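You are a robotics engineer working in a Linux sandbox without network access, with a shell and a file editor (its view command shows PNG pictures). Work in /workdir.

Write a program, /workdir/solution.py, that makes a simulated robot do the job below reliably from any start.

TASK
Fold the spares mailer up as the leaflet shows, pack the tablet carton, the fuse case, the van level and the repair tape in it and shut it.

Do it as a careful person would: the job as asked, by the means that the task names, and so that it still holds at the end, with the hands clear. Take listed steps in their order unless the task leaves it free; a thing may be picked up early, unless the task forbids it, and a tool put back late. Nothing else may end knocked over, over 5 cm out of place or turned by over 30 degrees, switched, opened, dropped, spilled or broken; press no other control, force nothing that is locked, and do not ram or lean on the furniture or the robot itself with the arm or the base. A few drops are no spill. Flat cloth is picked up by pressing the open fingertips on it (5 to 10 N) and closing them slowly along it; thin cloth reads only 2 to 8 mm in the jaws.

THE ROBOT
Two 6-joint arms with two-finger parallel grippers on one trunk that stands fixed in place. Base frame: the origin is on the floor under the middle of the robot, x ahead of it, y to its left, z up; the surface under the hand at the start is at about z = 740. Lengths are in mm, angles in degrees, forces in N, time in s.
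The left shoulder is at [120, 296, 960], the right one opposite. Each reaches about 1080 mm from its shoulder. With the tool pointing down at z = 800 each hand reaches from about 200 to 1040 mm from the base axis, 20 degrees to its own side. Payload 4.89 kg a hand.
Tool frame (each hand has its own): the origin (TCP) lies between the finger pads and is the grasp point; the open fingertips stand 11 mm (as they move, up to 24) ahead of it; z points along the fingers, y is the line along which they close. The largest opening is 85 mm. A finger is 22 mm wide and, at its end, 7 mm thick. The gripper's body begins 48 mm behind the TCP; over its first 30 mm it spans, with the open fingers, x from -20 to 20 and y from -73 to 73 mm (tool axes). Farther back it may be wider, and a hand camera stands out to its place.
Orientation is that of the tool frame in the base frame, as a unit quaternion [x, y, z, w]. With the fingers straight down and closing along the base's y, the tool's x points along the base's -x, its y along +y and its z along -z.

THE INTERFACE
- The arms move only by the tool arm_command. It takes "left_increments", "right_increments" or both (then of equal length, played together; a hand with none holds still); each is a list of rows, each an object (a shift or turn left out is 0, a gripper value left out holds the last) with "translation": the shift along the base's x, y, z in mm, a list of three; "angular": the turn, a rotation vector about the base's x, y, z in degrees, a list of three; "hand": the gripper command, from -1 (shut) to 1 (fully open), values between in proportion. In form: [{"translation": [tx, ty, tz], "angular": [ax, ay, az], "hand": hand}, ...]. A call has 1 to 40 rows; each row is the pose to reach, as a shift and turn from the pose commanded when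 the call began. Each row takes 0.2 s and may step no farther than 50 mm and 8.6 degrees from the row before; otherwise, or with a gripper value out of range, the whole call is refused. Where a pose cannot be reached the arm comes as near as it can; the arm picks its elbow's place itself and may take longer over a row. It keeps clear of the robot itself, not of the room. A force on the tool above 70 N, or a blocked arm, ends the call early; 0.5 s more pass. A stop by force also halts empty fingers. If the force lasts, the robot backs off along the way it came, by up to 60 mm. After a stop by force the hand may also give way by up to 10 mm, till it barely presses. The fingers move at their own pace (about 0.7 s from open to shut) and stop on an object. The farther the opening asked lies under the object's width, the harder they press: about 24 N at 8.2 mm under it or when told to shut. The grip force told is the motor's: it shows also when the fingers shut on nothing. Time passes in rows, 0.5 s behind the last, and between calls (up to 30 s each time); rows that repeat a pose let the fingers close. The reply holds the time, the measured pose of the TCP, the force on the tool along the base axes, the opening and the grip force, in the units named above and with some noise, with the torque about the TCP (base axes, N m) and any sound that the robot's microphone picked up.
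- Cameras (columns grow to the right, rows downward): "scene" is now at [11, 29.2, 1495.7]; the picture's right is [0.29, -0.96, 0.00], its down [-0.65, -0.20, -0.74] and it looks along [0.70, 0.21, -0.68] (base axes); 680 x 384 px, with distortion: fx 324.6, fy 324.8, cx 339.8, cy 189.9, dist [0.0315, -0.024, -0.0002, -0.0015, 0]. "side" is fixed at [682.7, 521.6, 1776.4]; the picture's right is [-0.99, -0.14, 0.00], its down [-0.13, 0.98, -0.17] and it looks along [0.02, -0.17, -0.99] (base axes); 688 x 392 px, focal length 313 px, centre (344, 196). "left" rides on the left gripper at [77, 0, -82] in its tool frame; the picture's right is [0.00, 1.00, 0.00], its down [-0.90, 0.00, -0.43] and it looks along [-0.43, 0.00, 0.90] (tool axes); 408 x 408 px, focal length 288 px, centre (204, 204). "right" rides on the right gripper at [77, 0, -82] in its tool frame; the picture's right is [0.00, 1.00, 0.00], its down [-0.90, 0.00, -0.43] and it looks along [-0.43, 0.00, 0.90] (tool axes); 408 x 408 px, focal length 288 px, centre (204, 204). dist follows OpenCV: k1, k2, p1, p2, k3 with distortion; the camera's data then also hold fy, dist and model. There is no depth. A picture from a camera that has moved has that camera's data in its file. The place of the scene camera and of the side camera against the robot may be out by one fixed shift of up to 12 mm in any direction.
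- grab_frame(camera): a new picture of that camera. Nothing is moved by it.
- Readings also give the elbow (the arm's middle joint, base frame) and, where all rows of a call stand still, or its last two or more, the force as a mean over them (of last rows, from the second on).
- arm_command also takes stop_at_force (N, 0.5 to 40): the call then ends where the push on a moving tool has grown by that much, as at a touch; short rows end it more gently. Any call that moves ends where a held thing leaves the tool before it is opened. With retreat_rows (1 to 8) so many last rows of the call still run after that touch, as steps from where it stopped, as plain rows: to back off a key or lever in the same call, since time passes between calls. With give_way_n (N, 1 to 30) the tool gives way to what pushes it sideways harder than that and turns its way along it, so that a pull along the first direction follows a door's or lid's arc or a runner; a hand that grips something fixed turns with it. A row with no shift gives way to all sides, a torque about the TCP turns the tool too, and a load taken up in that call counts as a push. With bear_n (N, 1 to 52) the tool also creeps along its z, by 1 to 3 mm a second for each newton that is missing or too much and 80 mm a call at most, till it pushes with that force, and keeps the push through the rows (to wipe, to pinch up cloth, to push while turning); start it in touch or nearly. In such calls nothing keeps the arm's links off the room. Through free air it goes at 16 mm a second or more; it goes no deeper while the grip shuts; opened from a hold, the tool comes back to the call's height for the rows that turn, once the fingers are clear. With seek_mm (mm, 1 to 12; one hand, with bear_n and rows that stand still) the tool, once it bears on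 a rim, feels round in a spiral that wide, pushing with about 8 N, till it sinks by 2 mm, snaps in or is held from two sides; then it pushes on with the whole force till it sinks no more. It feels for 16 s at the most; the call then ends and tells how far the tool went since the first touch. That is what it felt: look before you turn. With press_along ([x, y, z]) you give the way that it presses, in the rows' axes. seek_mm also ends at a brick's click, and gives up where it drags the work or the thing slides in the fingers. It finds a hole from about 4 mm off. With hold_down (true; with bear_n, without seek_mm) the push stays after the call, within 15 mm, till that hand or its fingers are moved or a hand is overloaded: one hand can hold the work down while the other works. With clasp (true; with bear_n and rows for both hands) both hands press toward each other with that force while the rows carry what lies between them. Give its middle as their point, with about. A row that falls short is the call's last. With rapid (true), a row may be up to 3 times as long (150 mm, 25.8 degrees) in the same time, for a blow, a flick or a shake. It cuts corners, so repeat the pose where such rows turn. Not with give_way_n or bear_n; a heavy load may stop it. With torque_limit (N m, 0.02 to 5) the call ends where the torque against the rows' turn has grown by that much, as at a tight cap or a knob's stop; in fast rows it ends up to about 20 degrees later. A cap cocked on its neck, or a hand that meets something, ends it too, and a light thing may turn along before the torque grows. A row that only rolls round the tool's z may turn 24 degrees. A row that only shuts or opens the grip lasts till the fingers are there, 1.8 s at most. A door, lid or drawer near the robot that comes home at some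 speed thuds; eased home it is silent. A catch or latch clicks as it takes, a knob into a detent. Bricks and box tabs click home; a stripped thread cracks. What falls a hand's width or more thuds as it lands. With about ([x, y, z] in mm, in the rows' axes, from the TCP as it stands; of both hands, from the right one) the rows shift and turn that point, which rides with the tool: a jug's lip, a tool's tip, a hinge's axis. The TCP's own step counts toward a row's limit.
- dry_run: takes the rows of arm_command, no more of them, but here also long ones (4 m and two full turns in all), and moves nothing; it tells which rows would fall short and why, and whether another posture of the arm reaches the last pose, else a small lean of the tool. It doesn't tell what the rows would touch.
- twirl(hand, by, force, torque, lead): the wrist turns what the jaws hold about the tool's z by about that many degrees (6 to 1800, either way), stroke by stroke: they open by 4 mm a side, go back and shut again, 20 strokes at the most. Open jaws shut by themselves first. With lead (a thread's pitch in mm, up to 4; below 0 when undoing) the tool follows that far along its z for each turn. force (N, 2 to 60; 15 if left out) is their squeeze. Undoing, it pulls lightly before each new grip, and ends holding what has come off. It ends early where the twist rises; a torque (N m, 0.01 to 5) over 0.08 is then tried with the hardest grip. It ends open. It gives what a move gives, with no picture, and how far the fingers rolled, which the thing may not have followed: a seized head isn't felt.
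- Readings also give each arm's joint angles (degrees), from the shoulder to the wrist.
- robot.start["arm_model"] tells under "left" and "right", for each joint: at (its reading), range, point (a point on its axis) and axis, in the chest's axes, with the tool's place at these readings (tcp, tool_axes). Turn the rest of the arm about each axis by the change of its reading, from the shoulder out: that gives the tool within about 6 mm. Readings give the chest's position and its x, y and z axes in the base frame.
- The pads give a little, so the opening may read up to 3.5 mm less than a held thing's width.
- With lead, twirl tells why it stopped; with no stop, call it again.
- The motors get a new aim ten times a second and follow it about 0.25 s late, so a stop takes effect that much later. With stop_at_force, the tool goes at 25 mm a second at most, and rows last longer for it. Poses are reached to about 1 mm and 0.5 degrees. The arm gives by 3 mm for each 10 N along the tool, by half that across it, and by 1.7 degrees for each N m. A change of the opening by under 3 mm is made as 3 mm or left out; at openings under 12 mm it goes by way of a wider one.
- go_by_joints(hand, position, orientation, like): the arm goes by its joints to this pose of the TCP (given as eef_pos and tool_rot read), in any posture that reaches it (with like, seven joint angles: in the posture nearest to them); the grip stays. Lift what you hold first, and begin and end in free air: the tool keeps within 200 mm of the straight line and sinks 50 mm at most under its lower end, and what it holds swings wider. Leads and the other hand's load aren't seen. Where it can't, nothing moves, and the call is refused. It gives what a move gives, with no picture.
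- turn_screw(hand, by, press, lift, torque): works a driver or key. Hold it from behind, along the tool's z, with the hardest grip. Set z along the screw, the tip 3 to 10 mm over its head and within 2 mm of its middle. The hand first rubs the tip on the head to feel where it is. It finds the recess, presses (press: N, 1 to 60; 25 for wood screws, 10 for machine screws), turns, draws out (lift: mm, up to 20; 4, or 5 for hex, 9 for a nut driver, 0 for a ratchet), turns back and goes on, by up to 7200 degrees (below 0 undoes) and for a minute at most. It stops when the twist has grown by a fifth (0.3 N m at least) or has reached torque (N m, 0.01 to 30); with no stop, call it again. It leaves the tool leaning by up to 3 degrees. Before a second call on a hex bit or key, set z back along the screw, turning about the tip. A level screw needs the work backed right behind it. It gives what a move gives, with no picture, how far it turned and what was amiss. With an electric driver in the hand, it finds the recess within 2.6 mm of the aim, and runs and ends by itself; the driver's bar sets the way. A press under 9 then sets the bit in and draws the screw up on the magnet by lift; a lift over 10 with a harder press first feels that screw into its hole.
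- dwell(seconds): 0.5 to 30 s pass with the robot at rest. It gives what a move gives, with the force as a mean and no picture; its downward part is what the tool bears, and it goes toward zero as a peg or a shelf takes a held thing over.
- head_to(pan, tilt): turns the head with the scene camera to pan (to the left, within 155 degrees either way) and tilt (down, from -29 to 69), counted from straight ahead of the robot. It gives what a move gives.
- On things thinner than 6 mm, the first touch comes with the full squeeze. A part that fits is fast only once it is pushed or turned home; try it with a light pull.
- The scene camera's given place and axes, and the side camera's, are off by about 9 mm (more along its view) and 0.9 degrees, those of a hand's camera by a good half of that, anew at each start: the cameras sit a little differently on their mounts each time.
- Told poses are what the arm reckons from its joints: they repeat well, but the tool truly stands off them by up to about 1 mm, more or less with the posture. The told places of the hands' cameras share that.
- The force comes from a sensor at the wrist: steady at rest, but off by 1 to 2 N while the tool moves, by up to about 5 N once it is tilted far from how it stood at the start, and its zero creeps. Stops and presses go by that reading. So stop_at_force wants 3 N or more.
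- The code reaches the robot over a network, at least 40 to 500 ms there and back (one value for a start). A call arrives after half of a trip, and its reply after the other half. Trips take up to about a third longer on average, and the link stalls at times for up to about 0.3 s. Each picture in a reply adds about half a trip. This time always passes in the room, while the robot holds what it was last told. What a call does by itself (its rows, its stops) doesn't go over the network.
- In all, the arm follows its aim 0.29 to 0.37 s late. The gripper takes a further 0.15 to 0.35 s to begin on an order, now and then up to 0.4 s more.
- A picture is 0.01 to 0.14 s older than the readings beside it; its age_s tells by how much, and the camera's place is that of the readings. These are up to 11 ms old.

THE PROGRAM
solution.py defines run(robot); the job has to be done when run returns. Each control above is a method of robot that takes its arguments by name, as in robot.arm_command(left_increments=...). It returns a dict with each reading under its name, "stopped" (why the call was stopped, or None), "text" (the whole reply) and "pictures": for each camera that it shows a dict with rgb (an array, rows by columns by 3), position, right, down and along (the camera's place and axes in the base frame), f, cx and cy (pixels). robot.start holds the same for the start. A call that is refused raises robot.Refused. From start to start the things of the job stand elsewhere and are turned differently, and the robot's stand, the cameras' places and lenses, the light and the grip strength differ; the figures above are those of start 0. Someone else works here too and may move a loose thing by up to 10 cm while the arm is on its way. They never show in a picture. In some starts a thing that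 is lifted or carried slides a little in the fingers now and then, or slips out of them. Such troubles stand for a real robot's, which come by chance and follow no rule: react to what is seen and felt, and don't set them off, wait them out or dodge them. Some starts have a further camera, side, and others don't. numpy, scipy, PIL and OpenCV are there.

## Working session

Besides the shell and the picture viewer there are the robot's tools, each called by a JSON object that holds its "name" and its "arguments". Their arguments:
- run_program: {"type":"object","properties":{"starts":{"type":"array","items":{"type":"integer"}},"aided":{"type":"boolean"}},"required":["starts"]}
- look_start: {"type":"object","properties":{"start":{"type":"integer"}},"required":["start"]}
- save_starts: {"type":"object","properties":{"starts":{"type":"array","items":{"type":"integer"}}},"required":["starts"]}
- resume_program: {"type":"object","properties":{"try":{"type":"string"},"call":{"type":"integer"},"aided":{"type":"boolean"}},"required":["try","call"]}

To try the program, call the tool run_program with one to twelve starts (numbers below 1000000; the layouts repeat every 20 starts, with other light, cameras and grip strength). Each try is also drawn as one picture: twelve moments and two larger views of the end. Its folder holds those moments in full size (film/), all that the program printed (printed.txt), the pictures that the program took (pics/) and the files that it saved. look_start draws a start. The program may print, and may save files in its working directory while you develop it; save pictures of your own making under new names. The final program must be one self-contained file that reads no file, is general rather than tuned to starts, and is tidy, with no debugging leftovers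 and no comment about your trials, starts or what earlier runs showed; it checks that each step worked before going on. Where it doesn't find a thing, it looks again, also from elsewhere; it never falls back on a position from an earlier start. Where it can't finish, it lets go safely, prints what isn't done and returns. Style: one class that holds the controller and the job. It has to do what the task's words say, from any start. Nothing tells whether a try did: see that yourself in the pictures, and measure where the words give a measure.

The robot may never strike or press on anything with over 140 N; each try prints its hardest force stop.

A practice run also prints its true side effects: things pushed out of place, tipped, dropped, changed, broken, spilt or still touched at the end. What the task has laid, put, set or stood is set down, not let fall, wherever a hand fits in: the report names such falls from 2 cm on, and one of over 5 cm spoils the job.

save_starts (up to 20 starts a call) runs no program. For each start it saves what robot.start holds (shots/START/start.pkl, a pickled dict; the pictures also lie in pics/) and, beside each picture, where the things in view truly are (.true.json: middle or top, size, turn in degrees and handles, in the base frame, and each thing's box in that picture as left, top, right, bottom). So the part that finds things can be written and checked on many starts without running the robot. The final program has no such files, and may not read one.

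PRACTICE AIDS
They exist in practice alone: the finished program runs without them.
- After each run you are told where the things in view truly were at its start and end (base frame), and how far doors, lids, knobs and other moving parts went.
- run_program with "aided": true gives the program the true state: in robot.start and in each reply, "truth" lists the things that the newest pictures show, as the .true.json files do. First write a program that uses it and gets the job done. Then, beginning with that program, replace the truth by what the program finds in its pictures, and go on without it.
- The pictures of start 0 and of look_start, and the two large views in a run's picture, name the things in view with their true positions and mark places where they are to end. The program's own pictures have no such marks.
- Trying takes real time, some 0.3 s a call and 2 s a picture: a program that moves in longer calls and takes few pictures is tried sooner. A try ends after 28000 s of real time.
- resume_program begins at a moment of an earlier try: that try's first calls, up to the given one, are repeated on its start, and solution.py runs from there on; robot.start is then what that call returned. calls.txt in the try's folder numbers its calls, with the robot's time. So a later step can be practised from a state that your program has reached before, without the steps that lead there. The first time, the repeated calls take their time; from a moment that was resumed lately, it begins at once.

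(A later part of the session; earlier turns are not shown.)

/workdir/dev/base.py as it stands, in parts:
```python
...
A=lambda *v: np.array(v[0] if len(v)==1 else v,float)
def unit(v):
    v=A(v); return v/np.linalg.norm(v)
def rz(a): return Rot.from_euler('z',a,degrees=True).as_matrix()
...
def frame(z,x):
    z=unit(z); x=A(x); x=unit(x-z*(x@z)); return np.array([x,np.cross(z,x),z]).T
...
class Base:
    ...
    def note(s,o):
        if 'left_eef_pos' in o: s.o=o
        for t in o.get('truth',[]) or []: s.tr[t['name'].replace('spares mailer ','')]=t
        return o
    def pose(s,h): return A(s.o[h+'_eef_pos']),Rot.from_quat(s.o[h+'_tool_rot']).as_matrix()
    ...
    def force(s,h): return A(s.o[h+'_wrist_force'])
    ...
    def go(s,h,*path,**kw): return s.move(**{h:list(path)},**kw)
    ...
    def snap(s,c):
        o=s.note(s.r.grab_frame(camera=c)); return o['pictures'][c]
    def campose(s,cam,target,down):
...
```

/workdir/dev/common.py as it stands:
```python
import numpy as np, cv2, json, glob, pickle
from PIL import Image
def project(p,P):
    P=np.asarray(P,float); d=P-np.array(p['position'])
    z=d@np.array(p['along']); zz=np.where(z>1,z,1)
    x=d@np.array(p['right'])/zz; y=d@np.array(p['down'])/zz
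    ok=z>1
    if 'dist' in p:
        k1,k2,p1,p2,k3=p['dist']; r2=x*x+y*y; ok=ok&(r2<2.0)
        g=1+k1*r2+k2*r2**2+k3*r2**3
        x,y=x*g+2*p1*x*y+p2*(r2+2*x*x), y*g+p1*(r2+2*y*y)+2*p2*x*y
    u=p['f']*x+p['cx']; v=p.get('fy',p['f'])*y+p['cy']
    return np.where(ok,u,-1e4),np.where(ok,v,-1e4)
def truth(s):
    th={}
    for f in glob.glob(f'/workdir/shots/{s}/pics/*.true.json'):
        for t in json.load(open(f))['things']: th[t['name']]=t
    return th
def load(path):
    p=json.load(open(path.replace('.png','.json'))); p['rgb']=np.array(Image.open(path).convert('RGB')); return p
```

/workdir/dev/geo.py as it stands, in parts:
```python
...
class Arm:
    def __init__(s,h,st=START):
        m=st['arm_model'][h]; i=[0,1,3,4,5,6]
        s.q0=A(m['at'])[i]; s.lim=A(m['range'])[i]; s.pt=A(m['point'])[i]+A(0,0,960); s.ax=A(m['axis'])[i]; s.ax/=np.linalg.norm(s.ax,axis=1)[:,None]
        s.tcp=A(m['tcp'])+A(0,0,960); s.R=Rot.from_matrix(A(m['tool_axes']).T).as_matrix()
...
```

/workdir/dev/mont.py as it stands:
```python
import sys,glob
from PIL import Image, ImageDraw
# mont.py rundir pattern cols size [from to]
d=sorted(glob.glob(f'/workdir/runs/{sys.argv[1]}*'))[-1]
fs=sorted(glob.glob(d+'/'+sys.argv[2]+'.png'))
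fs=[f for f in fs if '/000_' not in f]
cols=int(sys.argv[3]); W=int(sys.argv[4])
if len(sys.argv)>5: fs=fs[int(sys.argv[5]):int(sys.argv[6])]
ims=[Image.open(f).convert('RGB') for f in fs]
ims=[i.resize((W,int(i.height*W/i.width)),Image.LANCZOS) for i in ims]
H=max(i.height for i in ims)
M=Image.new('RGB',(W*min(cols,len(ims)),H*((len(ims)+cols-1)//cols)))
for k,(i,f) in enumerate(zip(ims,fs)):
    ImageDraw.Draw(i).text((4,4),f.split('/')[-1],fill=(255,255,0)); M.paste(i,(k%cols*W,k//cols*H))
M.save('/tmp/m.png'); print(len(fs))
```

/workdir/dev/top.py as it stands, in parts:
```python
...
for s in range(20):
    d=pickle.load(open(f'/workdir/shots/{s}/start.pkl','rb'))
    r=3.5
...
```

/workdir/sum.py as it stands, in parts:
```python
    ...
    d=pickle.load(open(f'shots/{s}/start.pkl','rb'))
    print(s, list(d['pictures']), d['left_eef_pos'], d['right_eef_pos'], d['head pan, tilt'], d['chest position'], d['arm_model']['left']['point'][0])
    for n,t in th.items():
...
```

View /tmp/layouts.png

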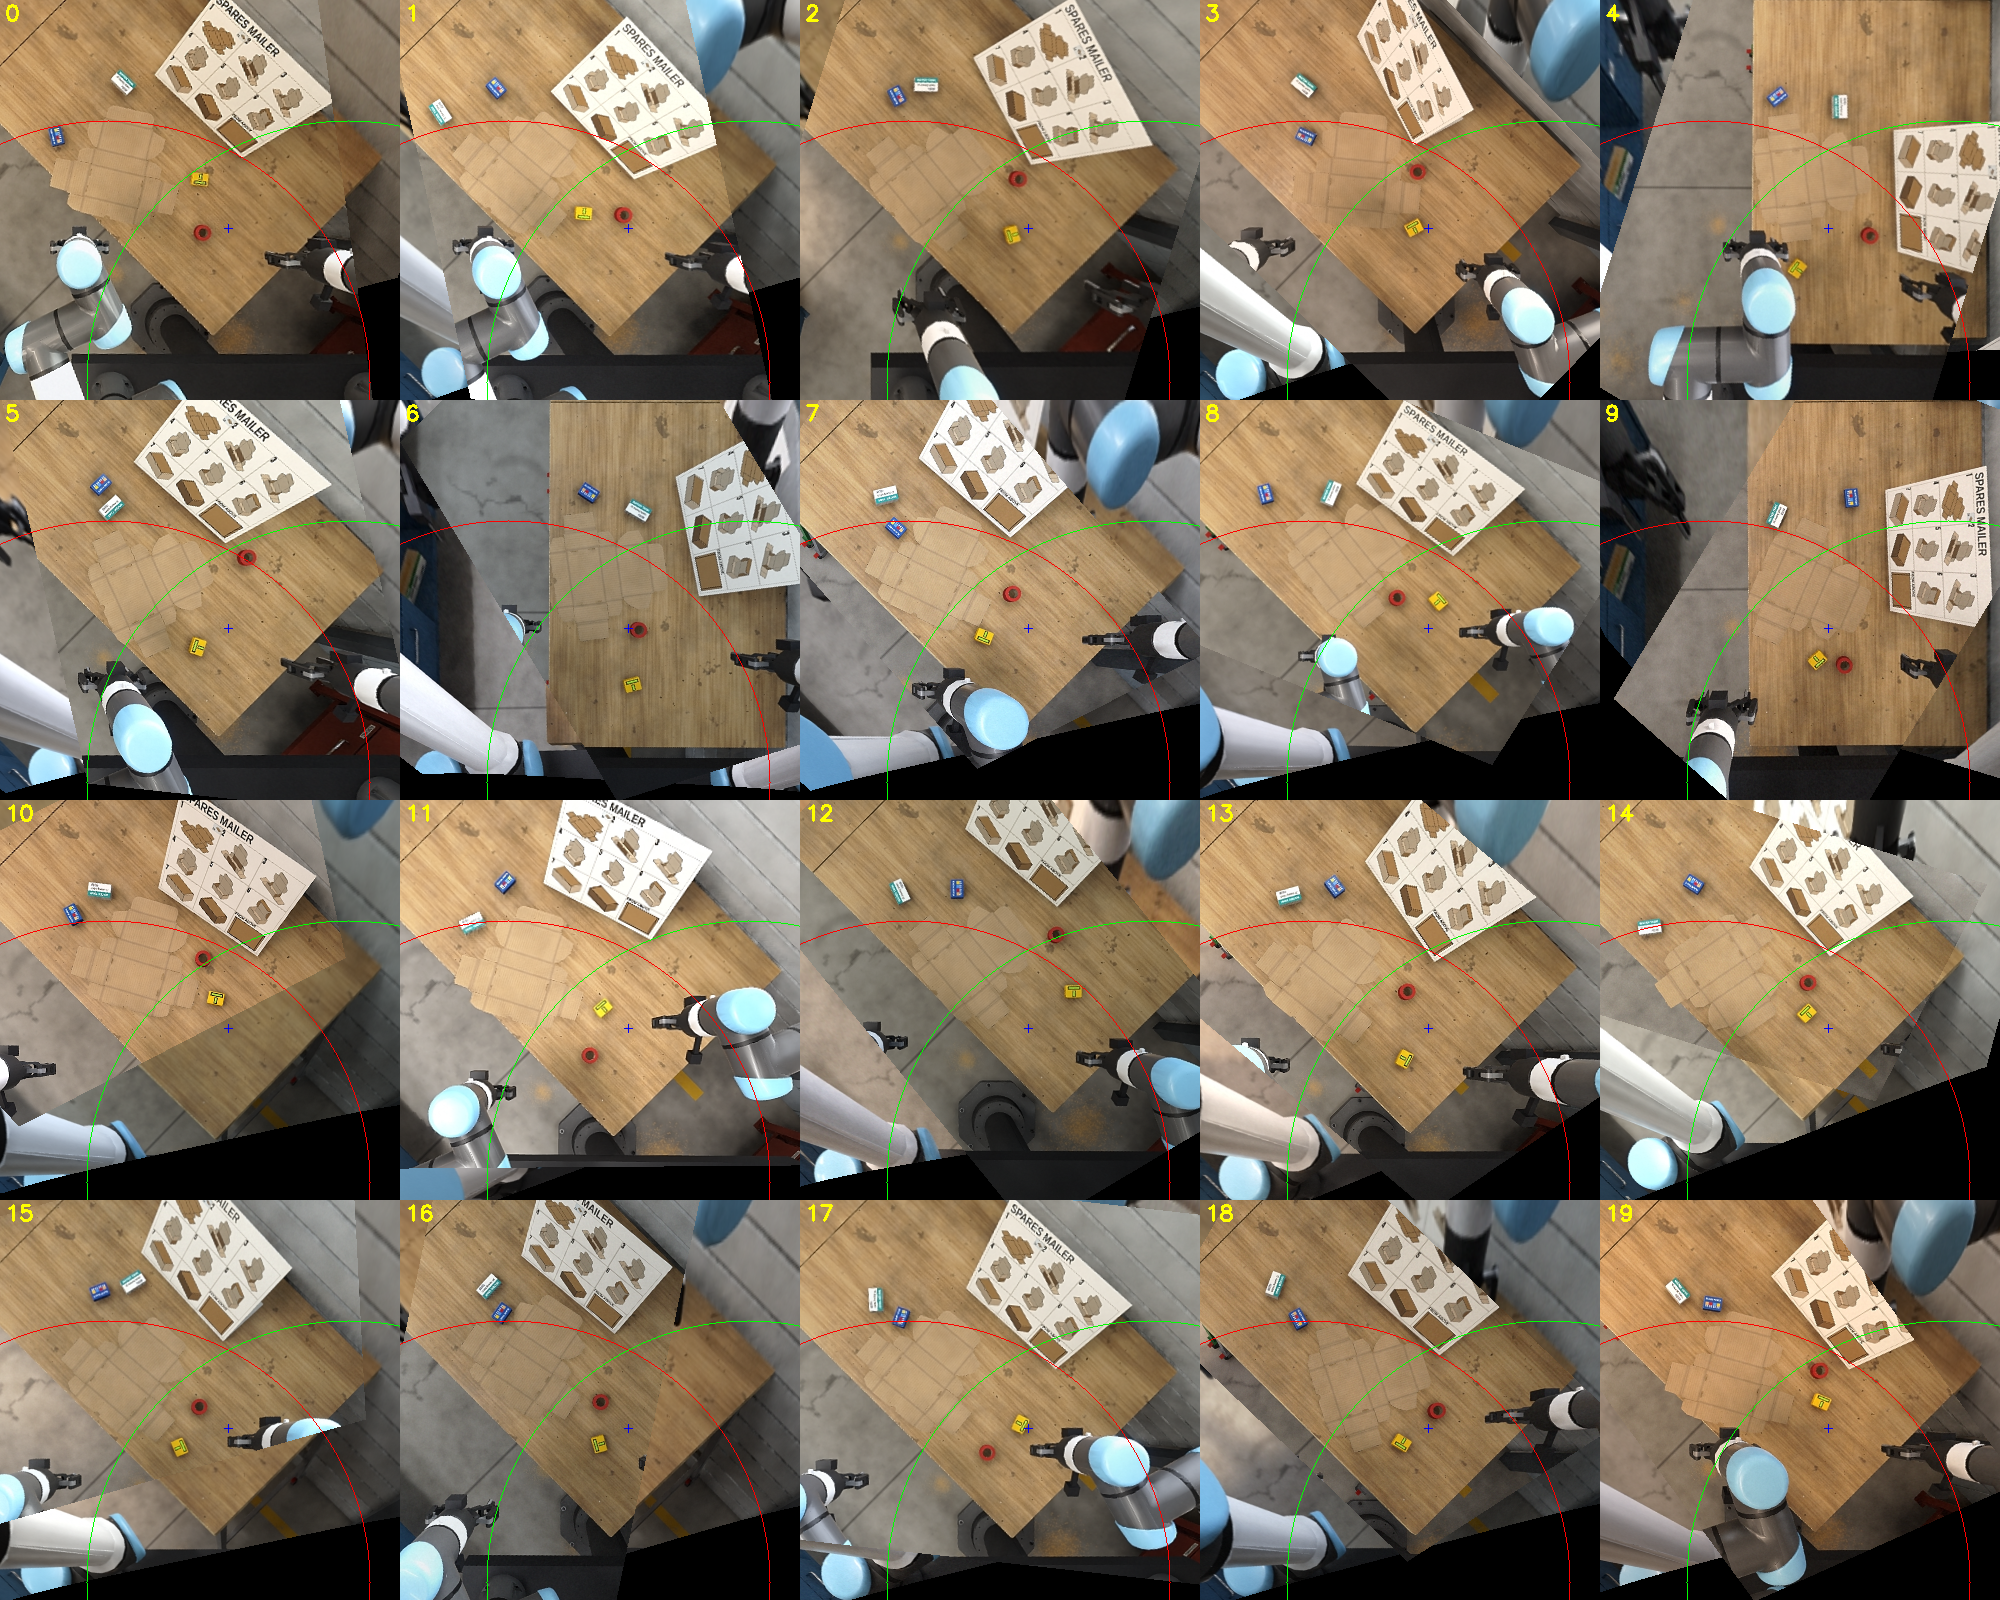

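```bash
cd /workdir/dev; python3 mont.py 002 'pics/*' 3 560; ls ../runs/009_start4 ../runs/009_start4/film
```

```text
6
../runs/009_start4:
calls.txt
film
film.png
pics
printed.txt
solution.py

../runs/009_start4/film:
00_0s.png
01_13s.png
02_24s.png
03_35s.png
04_46s.png
05_62s.png
06_93s.png
07_108s.png
08_121s.png
09_136s.png
10_164s.png
11_203s.png
```

View /tmp/m.png

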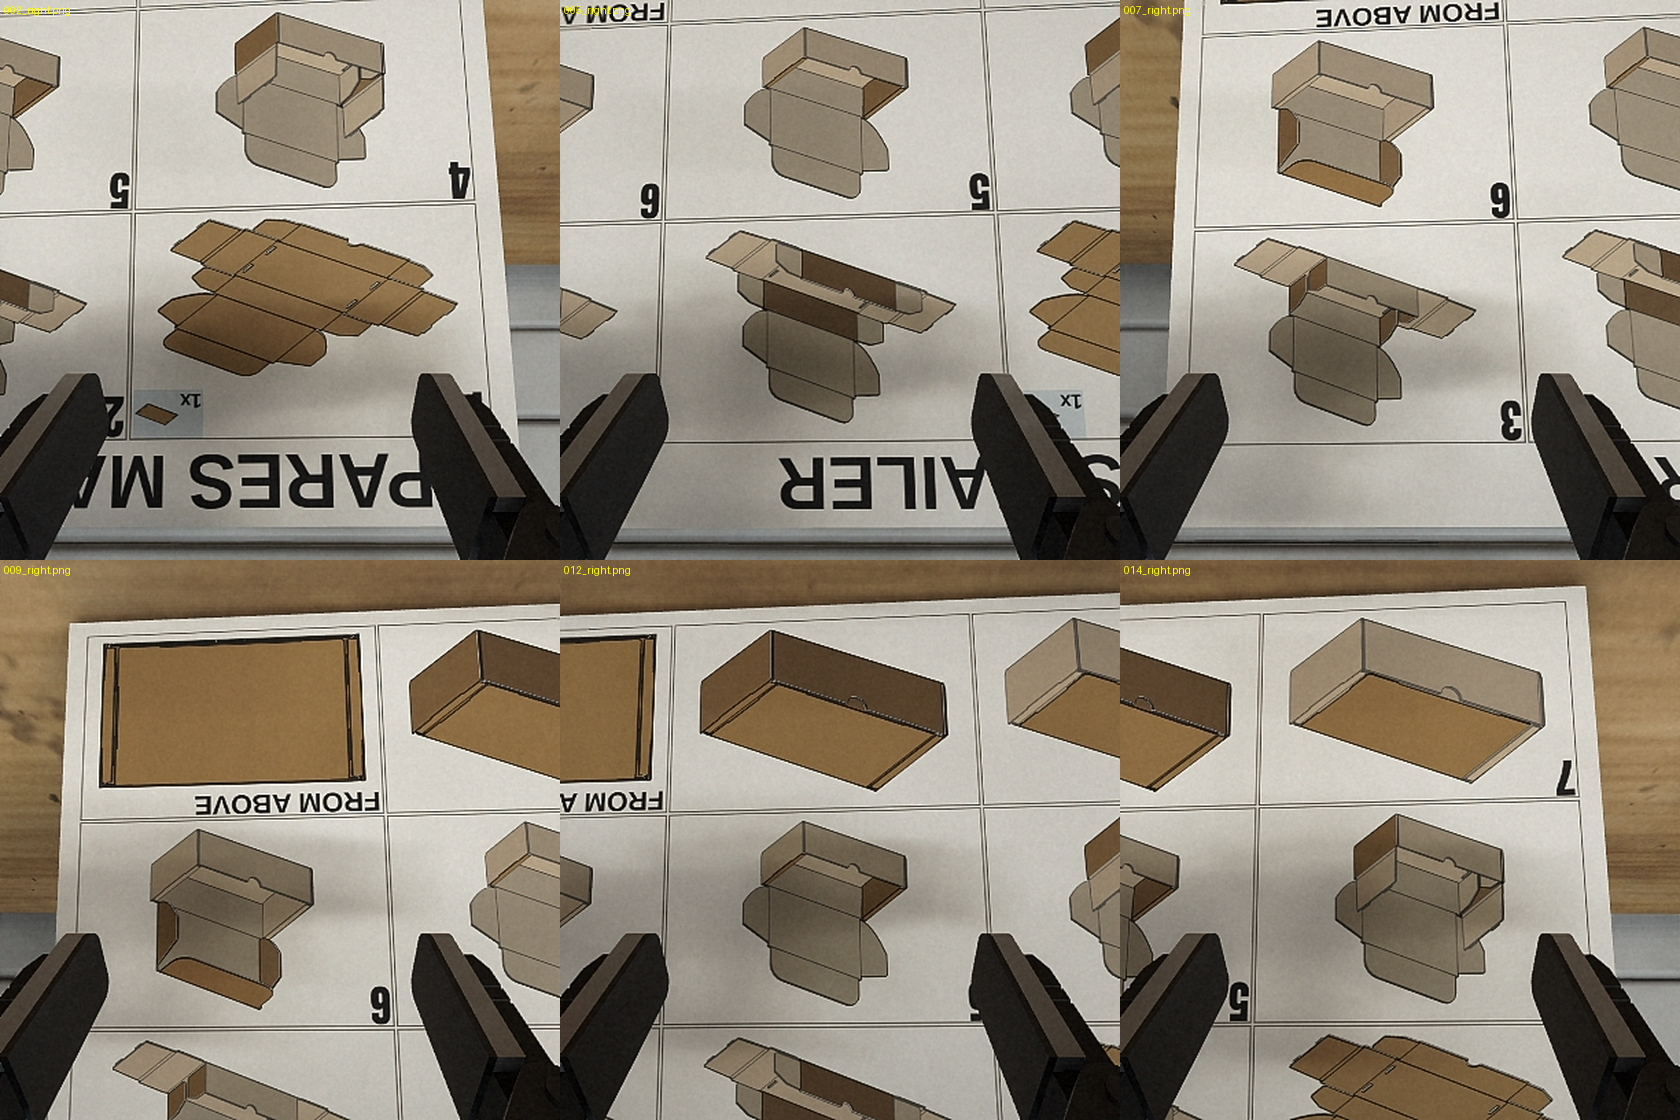

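```bash
cd /workdir/dev; python3 - <<'E'
from common import *
ims=[]
for s in range(20):
    d=pickle.load(open(f'/workdir/shots/{s}/start.pkl','rb'))
    p=d['pictures']['scene']; im=cv2.resize(p['rgb'],(500,282),interpolation=cv2.INTER_AREA)
    cv2.putText(im,str(s),(5,20),0,.7,(255,255,0),2); ims.append(im)
    if s<20: print(s,d['head pan, tilt'],np.round(p['position']),round(p['f']),d['left_eef_pos'],d['right_eef_pos'],d['left_tool_rot'],d['chest position'])
Image.fromarray(np.vstack([np.hstack(ims[i*4:i*4+4]) for i in range(5)])).save('/tmp/m.png')
print(d.keys()); print(d['arm_model']['left'])
E
```

```text
0 [16.7, 42.6] [  11.   29. 1496.] 325 [583.7, 523.6, 997.0] [560.4, 13.6, 1053.0] [0.0, 1.0, 0.001, 0.001] [-0.2, 0.1, 960.1]
1 [18.7, 42.7] [  10.   32. 1496.] 306 [601.0, 529.1, 993.5] [559.8, -17.3, 979.2] [0.0, 1.0, -0.001, 0.0] [-0.1, -0.0, 960.0]
2 [16.2, 43.7] [  10.   28. 1494.] 269 [546.1, 453.1, 1043.3] [560.6, 4.6, 1040.6] [0.0, 1.0, 0.0, 0.0] [0.1, 0.1, 959.9]
3 [17.8, 44.1] [   9.   30. 1493.] 307 [624.7, 442.1, 1017.5] [551.7, -97.5, 982.8] [0.001, 1.0, 0.002, 0.0] [-0.1, 0.0, 959.9]
4 [4.9, 46.0] [  11.    8. 1490.] 275 [646.8, 303.0, 1037.8] [544.9, -131.4, 1003.3] [0.0, 1.0, 0.0, 0.0] [0.0, 0.1, 960.0]
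5 [13.3, 43.4] [  12.   23. 1494.] 304 [546.8, 489.9, 1008.5] [560.3, -15.9, 982.3] [0.001, 1.0, -0.001, 0.0] [-0.0, 0.0, 960.1]
6 [-3.0, 50.3] [   6.   -5. 1483.] 274 [641.5, 385.7, 978.4] [568.9, -208.0, 1032.0] [-0.001, 1.0, 0.0, 0.0] [0.1, -0.1, 959.9]
7 [12.6, 44.2] [  11.   22. 1493.] 311 [448.2, 402.4, 1025.0] [559.2, -37.1, 981.6] [-0.001, 1.0, 0.0, 0.0] [-0.3, 0.0, 960.0]
8 [13.2, 41.6] [  14.   24. 1497.] 278 [499.9, 401.5, 1036.1] [560.2, -18.0, 1041.0] [0.0, 1.0, 0.0, 0.0] [-0.2, 0.2, 959.9]
9 [-16.0, 38.5] [  15.  -29. 1503.] 268 [544.3, 309.7, 1068.2] [593.8, -192.0, 980.9] [0.0, 1.0, 0.0, 0.0] [-0.1, 0.1, 960.2]
10 [12.4, 40.4] [  15.   22. 1500.] 267 [487.5, 526.4, 1053.6] [557.9, -57.9, 1040.3] [0.001, 1.0, 0.0, 0.0] [-0.1, 0.0, 960.2]
11 [20.4, 44.2] [   7.   35. 1493.] 273 [427.5, 437.0, 1028.7] [593.8, -38.8, 1012.1] [0.0, 1.0, 0.001, 0.001] [0.0, -0.0, 960.0]
12 [9.5, 42.6] [  14.   17. 1496.] 282 [588.5, 461.1, 1000.3] [550.7, -102.3, 1015.8] [0.0, 1.0, 0.0, 0.0] [-0.0, -0.0, 960.0]
13 [22.2, 46.2] [   4.   37. 1489.] 293 [492.7, 558.4, 1082.5] [474.1, 31.1, 1073.1] [0.0, 1.0, 0.001, 0.001] [-0.0, 0.1, 960.0]
14 [20.9, 42.8] [   8.   36. 1495.] 325 [513.8, 576.8, 1008.7] [558.2, -50.8, 1067.4] [0.001, 1.0, 0.0, 0.0] [-0.0, 0.0, 960.0]
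15 [12.0, 44.4] [  11.   21. 1492.] 284 [473.2, 509.1, 1043.4] [560.2, 18.8, 1031.8] [0.0, 1.0, 0.0, 0.0] [-0.1, 0.1, 959.9]
16 [16.5, 43.6] [  10.   28. 1494.] 265 [459.9, 449.1, 1062.8] [559.9, -20.8, 1023.1] [0.0, 1.0, 0.0, 0.0] [0.0, 0.1, 959.9]
17 [14.1, 44.6] [  10.   24. 1492.] 275 [491.5, 542.8, 1029.4] [560.0, 11.2, 1020.5] [0.0, 1.0, 0.0, 0.0] [-0.2, 0.2, 960.0]
18 [15.0, 43.4] [  11.   26. 1494.] 280 [463.4, 511.0, 1062.3] [604.9, -46.1, 1007.0] [0.0, 1.0, 0.0, 0.0] [0.1, -0.1, 959.9]
19 [14.8, 41.0] [  14.   26. 1499.] 297 [576.6, 449.9, 1061.9] [558.4, -42.6, 988.5] [0.0, 1.0, 0.0, 0.0] [0.1, 0.1, 960.0]
dict_keys(['stopped', 'text', 't', 'left_eef_pos', 'left_tool_rot', 'left_wrist_force', 'left_moment', 'left_grip_width', 'left_grasp_force', 'left_joint angles', 'left_elbow', 'right_eef_pos', 'right_tool_rot', 'right_wrist_force', 'right_moment', 'right_grip_width', 'right_grasp_force', 'right_joint angles', 'right_elbow', 'chest position', 'chest axes', 'head pan, tilt', 'pictures', 'arm_model'])
{'at': [-18.3, 2.19, 0.0, 99.7, 101.88, 89.99, -18.3], 'range': [[-170.0, 170.0], [-95.0, 112.0], [0.0, 0.0], [2.0, 164.0], [-66.0, 273.0], [-170.0, 170.0], [-175.0, 175.0]], 'point': [[60.0, 420.0, 0.0], [103.3, 289.0, 0.0], [103.3, 289.0, 0.0], [77.6, 418.4, 424.7], [441.8, 538.9, 343.9], [481.7, 418.3, 343.9], [576.6, 449.7, 243.9]], 'axis': [[0.0, 0.0, -1.0], [-0.314, 0.9494, 0.0], [0.0, 0.0, 0.0], [-0.314, 0.9494, 0.0], [0.314, -0.9494, 0.0], [0.9494, 0.314, -0.0001], [0.0001, 0.0002, 1.0]], 'slides': [False, False, False, False, False, False, False], 'tcp': [576.6, 449.7, 101.9], 'tool_axes': [[-1.0, 0.0, 0.0001], [0.0, 1.0, -0.0002], [-0.0001, -0.0002, -1.0]]}
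```

View /tmp/m.png

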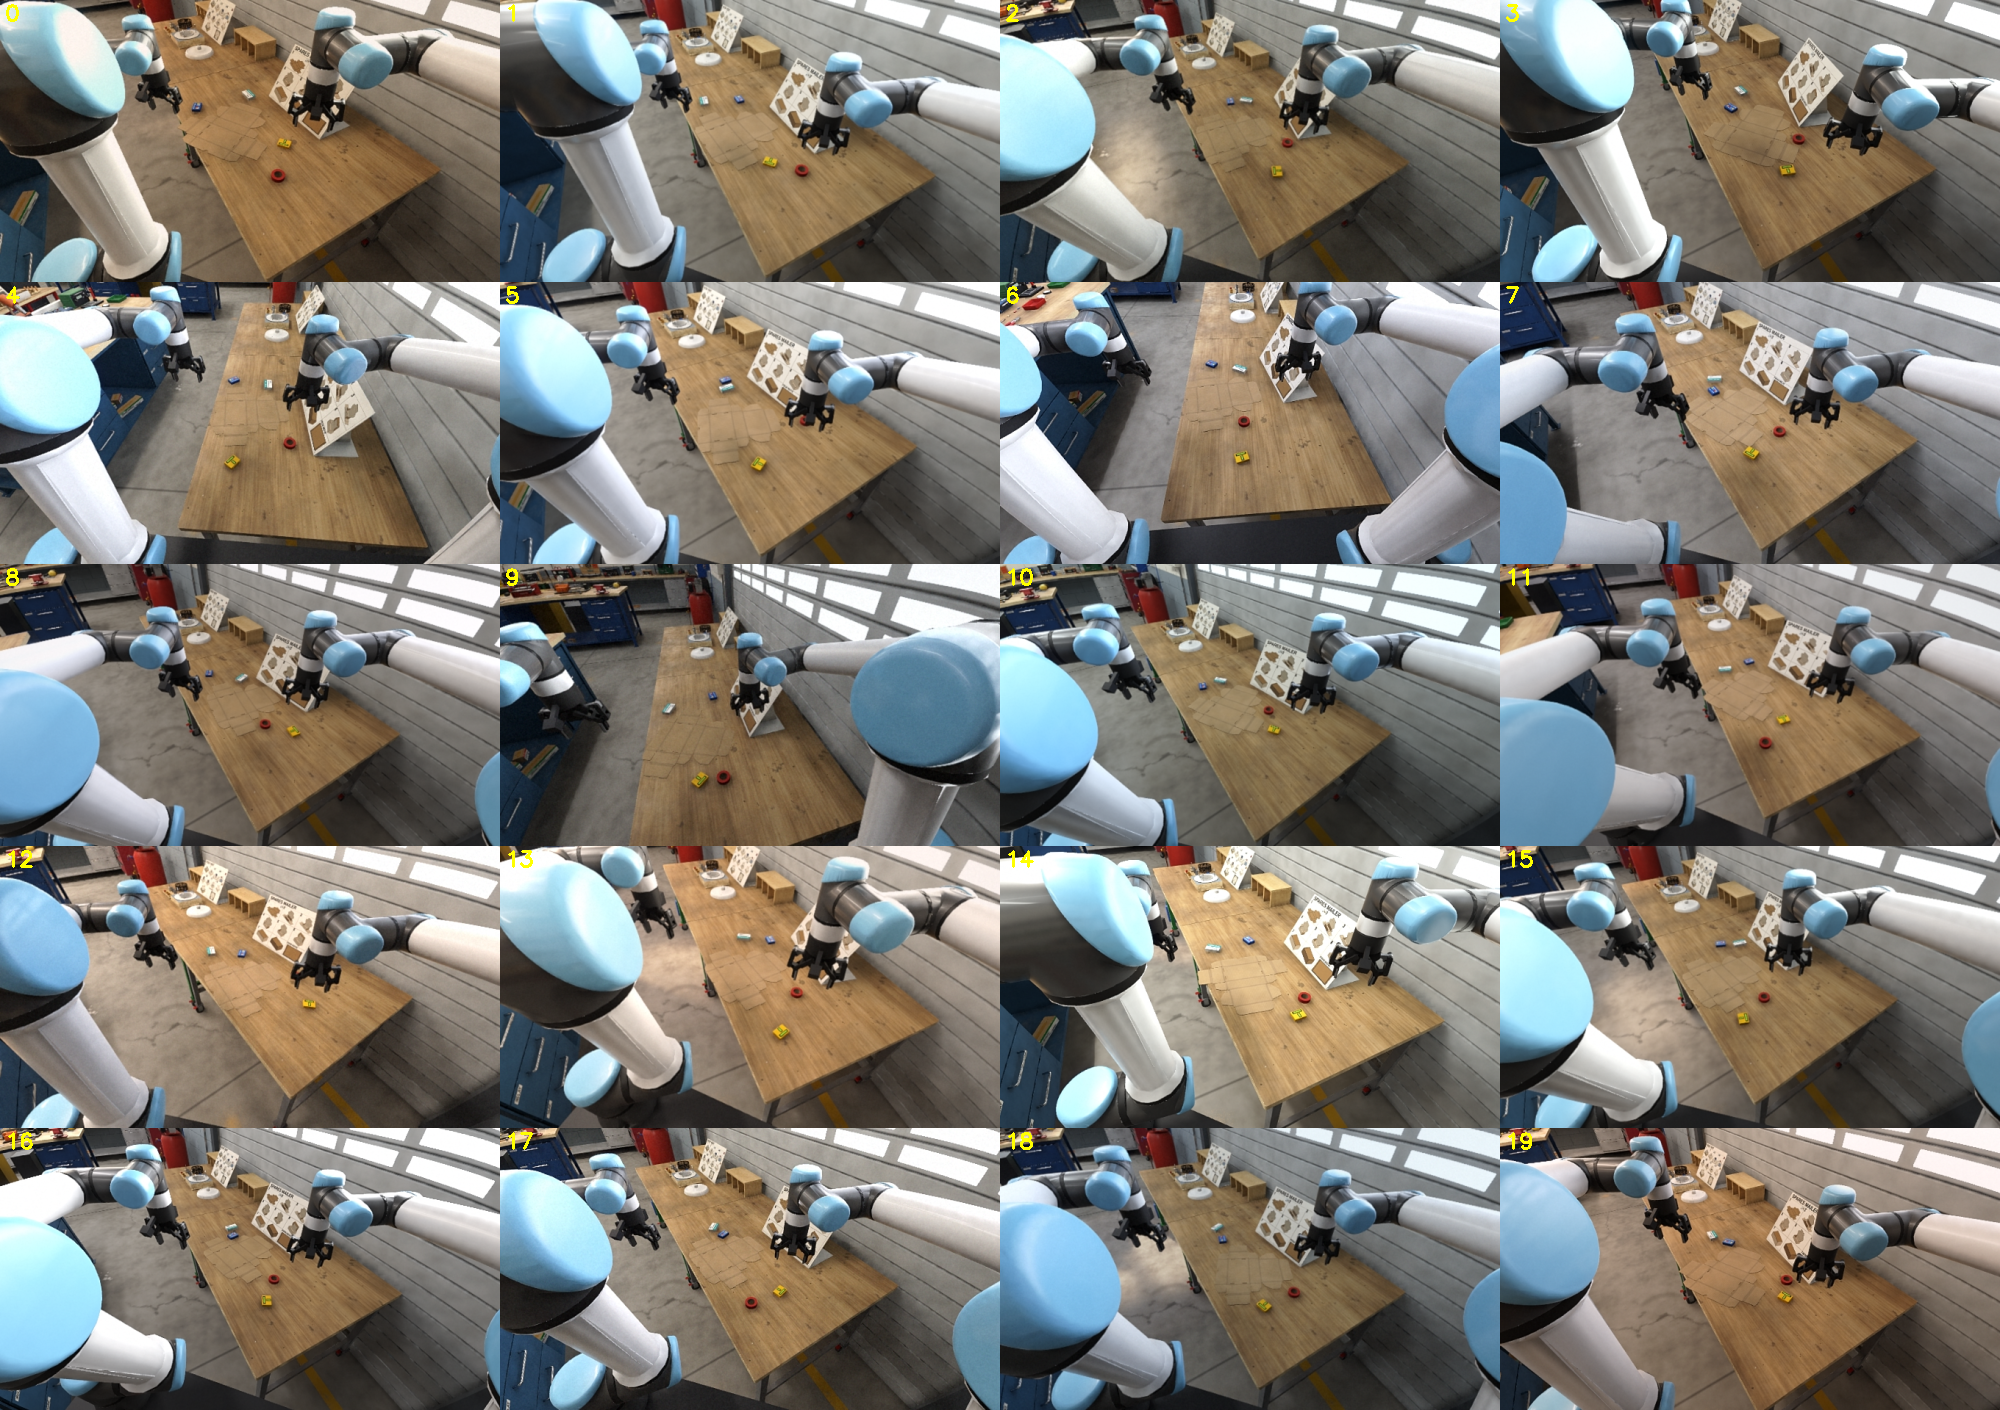

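```bash
cd /workdir/dev; cat > t1.py <<'E'
from common import *
from scipy import ndimage as ndi
def topmap(p,x0,x1,y0,y1,r,z=740):
    X,Y=np.meshgrid(np.arange(x0,x1,r),np.arange(y0,y1,r),indexing='ij')
    u,v=project(p,np.stack([X,Y,np.full(X.shape,z)],-1))
    h,w=p['rgb'].shape[:2]
    return X,Y,cv2.remap(p['rgb'],u.astype('f4')-.5,v.astype('f4')-.5,cv2.INTER_LINEAR),(u>1)&(v>1)&(u<w-1)&(v<h-1)
def table(p):
    X,Y,im,ok=topmap(p,100,1400,-800,900,4.)
    f=cv2.GaussianBlur(im.astype('f4'),(0,0),1)+4
    warm=np.log(f[...,0]/f[...,2]); mid=ok&(np.hypot(X-680,Y)<200)
    w0=np.median(warm[mid]); l0=np.median(f[...,0][mid])
    m=ok&(warm>.62*w0)&(f[...,0]>.3*l0)
    m=ndi.binary_opening(m,iterations=2)
    lab,n=ndi.label(m); m=lab==np.bincount(lab[mid&m]).argmax()
    m=ndi.binary_fill_holes(m)
    edge=m&~ndi.binary_erosion(m)&ndi.binary_erosion(ok,iterations=3)
    hull=cv2.convexHull(np.argwhere(m)[:,::-1].astype('i4')); H=cv2.fillPoly(np.zeros(m.shape,'u1'),[hull],1)>0
    edge&=~ndi.binary_erosion(H,iterations=25)
    P=np.c_[X[edge],Y[edge]]; best=None
    for a in np.radians(np.arange(-30,90,.5)):
        u=np.array([np.cos(a),np.sin(a)]); n=np.array([-u[1],u[0]])
        c=np.array([680,0]); sc=0; off=[]
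        for d in (n,-u,-n):
            t=(P-c)@d; h=ndi.gaussian_filter1d(np.bincount(((t[t>0])/2).astype(int),minlength=10).astype(float),2)
            sc+=h.max()**2; off.append(h.argmax()*2+1+c@d)
        if best is None or sc>best[0]: best=(sc,a,u,n,off)
    _,a,u,n,off=best
    return np.degrees(a),n*off[0]-u*off[1],off[0]+off[2],(X,Y,im,m,f,warm,w0,l0,ok)
if __name__=='__main__':
  ims=[];T={}
  for s in range(20):
    d=pickle.load(open(f'/workdir/shots/{s}/start.pkl','rb'))
    a,c,w,(X,Y,im,m,f,warm,w0,l0,ok)=table(d['pictures']['scene']); T[s]=(a,c,w)
    t=truth(s)['spares mailer']; u=np.array([np.cos(np.radians(a)),np.sin(np.radians(a))]); n=np.array([u[1],-u[0]])
    print(s,round(a,1),c.round(),round(w),round(w0,2),'blank',((np.array(t['centre'][:2])-c)@np.array([u,n]).T).round(),round((t['yaw']-a)%360-180))
    im=im.copy(); im[~m]//=2
    F=lambda q:(int((q[1]+800)/4),int((q[0]-100)/4))
    cv2.polylines(im,[np.array([F(c+u*1200),F(c),F(c+n*w),F(c+n*w+u*1200)])],False,(255,0,0),1)
    ims.append(im[::-1,::-1][:,:400])
  Image.fromarray(np.vstack([np.hstack(ims[i*5:i*5+5]) for i in range(4)])).save('/tmp/m.png')
  pickle.dump(T,open('/workdir/dev/tables.pkl','wb'))
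E
python3 t1.py
```

```text
0 45.0 [240.  54.] 852 0.78 blank [610. 114.] 32
1 46.0 [228.  52.] 826 0.58 blank [622. 132.] 4
2 45.0 [213.  52.] 862 0.62 blank [598. 121.] -6
3 45.0 [226.  54.] 840 0.62 blank [494. 207.] 39
4 0.5 [207. 273.] 830 0.53 blank [571. 127.] 6
5 44.5 [224.  38.] 820 0.57 blank [576. 125.] -20
6 1.0 [198. 285.] 808 0.43 blank [593. 142.] 7
7 44.5 [235.  35.] 818 0.52 blank [594. 128.] 20
8 44.0 [231.  46.] 804 0.65 blank [610. 185.] -6
9 -0.5 [193. 287.] 836 0.52 blank [583. 149.] -24
10 46.0 [213.  41.] 832 0.54 blank [605. 205.] 28
11 45.0 [226.  62.] 814 0.6 blank [597. 134.] 28
12 44.0 [287. -78.] 842 0.66 blank [591. 119.] -4
13 45.5 [206.  61.] 804 0.68 blank [595. 129.] 6
14 45.0 [278.  86.] 804 0.57 blank [613. 172.] -101
15 45.0 [225.  47.] 830 0.6 blank [603. 127.] 4
16 44.5 [229.  66.] 816 0.63 blank [623. 181.] 12
17 45.0 [220.  57.] 818 0.65 blank [631. 145.] 5
18 45.0 [229.  51.] 810 0.53 blank [530. 194.] -27
19 45.5 [216.  51.] 848 0.75 blank [567. 142.] 28
```

View /tmp/m.png

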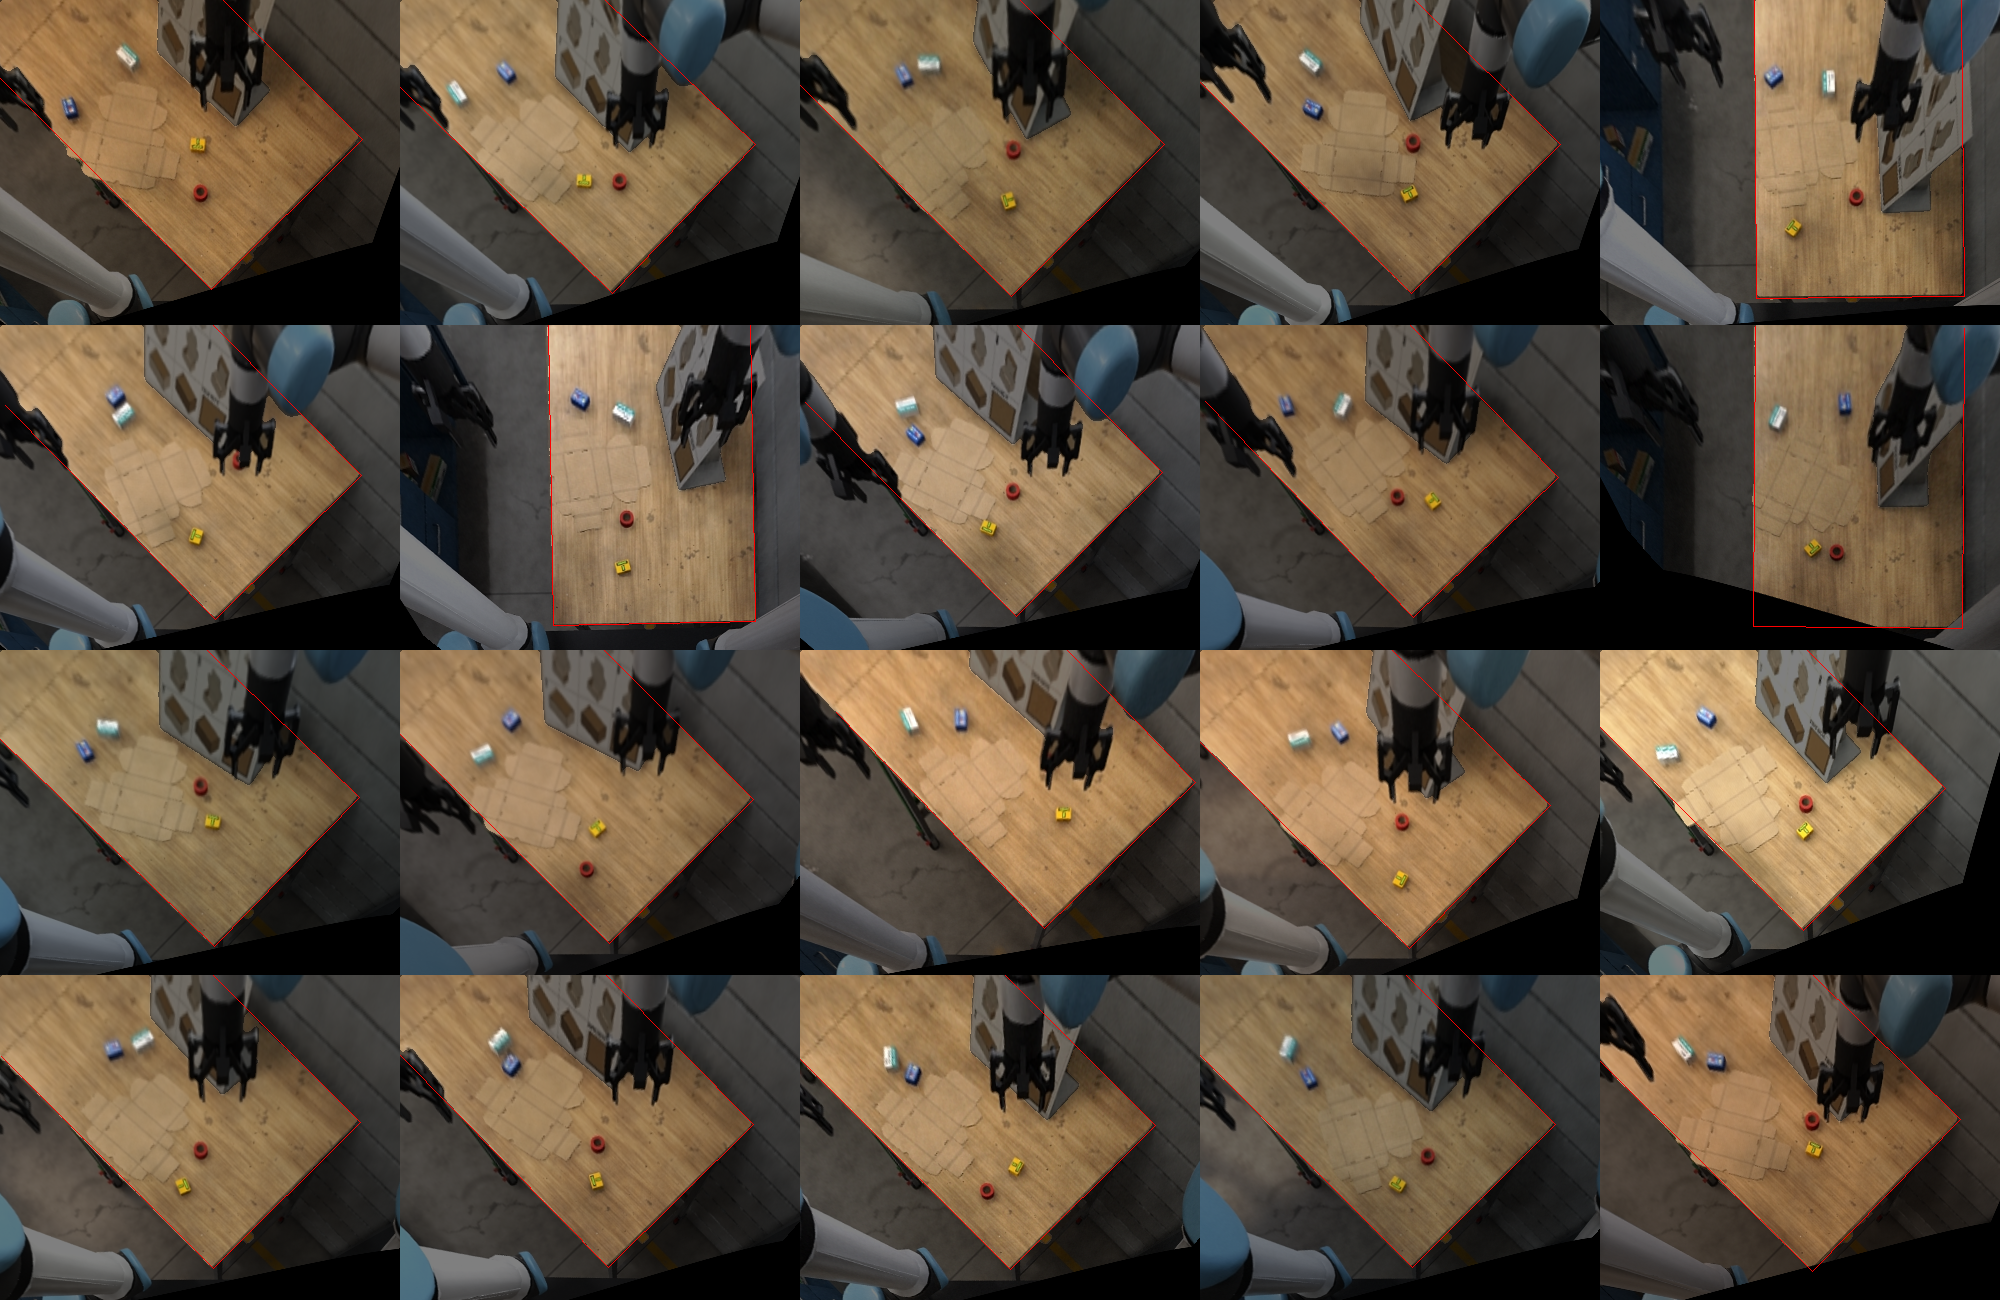

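```bash
cd /workdir/dev; cat > e5.py <<'E'
def run(robot):
    b=Base(robot)
    np.set_printoptions(suppress=True)
    def box():
        m=b.tr['spares mailer']; c=A(m['centre']); c[2]=740; return c,rz(m['yaw'])
    def rep(tag,n='spares mailer'):
        t=b.tr[n]; print(tag,t['centre'],t['yaw'],'tcp',b.pose('left')[0],'F',b.force('left'),b.o['t'])
    h='left'; dn=[0,0,-1]
    # far item drag
    b.go(h,(A(800,450,960),b.cmd[h][1],0)); b.snap('scene'); b.snap('left')
    for n,F in (('fuse case',4),):
        t=b.tr[n]; top=A(t['centre']); top[2]=t['foot_top_z'][1]; r=unit(A(*(top[:2]-A(60,420)),0))
        z=r*np.sin(np.radians(36))+A(0,0,-np.cos(np.radians(36))); R=frame(z,-r)
        P=lambda d,zz:(top+r*(d+9)+A(0,0,zz+6.5)-z*24.3,R,0)
        b.go(h,P(-30,70),P(0,30),P(0,30),P(0,5)); rep('above',n)
        b.go(h,*[b.cmd[h]]*3,bear_n=F,press_along=dn); rep('pressed',n)
        p,R=b.cmd[h]; b.go(h,(p-r*40,R),step=10,bear_n=F,press_along=dn); rep('dragged',n)
        p,R=b.cmd[h]; b.go(h,(p-r*40+A(0,30,0),R),step=25); rep('dragged plain',n)
        p,R=b.cmd[h]; b.go(h,(p+A(0,0,60),R))
    for site,ax,F,ang in (((0,20),(1,0,0),10,25),((-128,0),(1,0,0),10,25)):
        c,M=box(); x=M@A(ax)
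        if x[0]>0: x=-x
        R=frame((0,0,-1),x); p=c+M@A(*site,3+11)
        b.go(h,(p+A(0,0,80),R,85),(p+A(0,0,25),R),(p+A(0,0,4),R))
        b.go(h,*[b.cmd[h]]*3,bear_n=F,press_along=dn); rep('pressed')
        p,R=b.cmd[h]; b.go(h,(p,rz(ang)@R),turn=5,bear_n=F,press_along=dn); rep('turned')
        p,R=b.cmd[h]; b.go(h,(p+A(-50,0,0),rz(ang)@R),turn=5,bear_n=F,press_along=dn); rep('turned and shifted')
        p,R=b.cmd[h]; b.go(h,(p+A(0,40,0),R),step=15); rep('shifted plain')
        p,R=b.cmd[h]; b.go(h,(p+A(0,0,60),R))
    c,M=box()
    b.go(h,(c+A(0,0,260),frame((0,0,-1),(-1,0,0)),85)); b.snap(h)
E
cat base.py e5.py > ../solution.py
```

```text
(no output)
```

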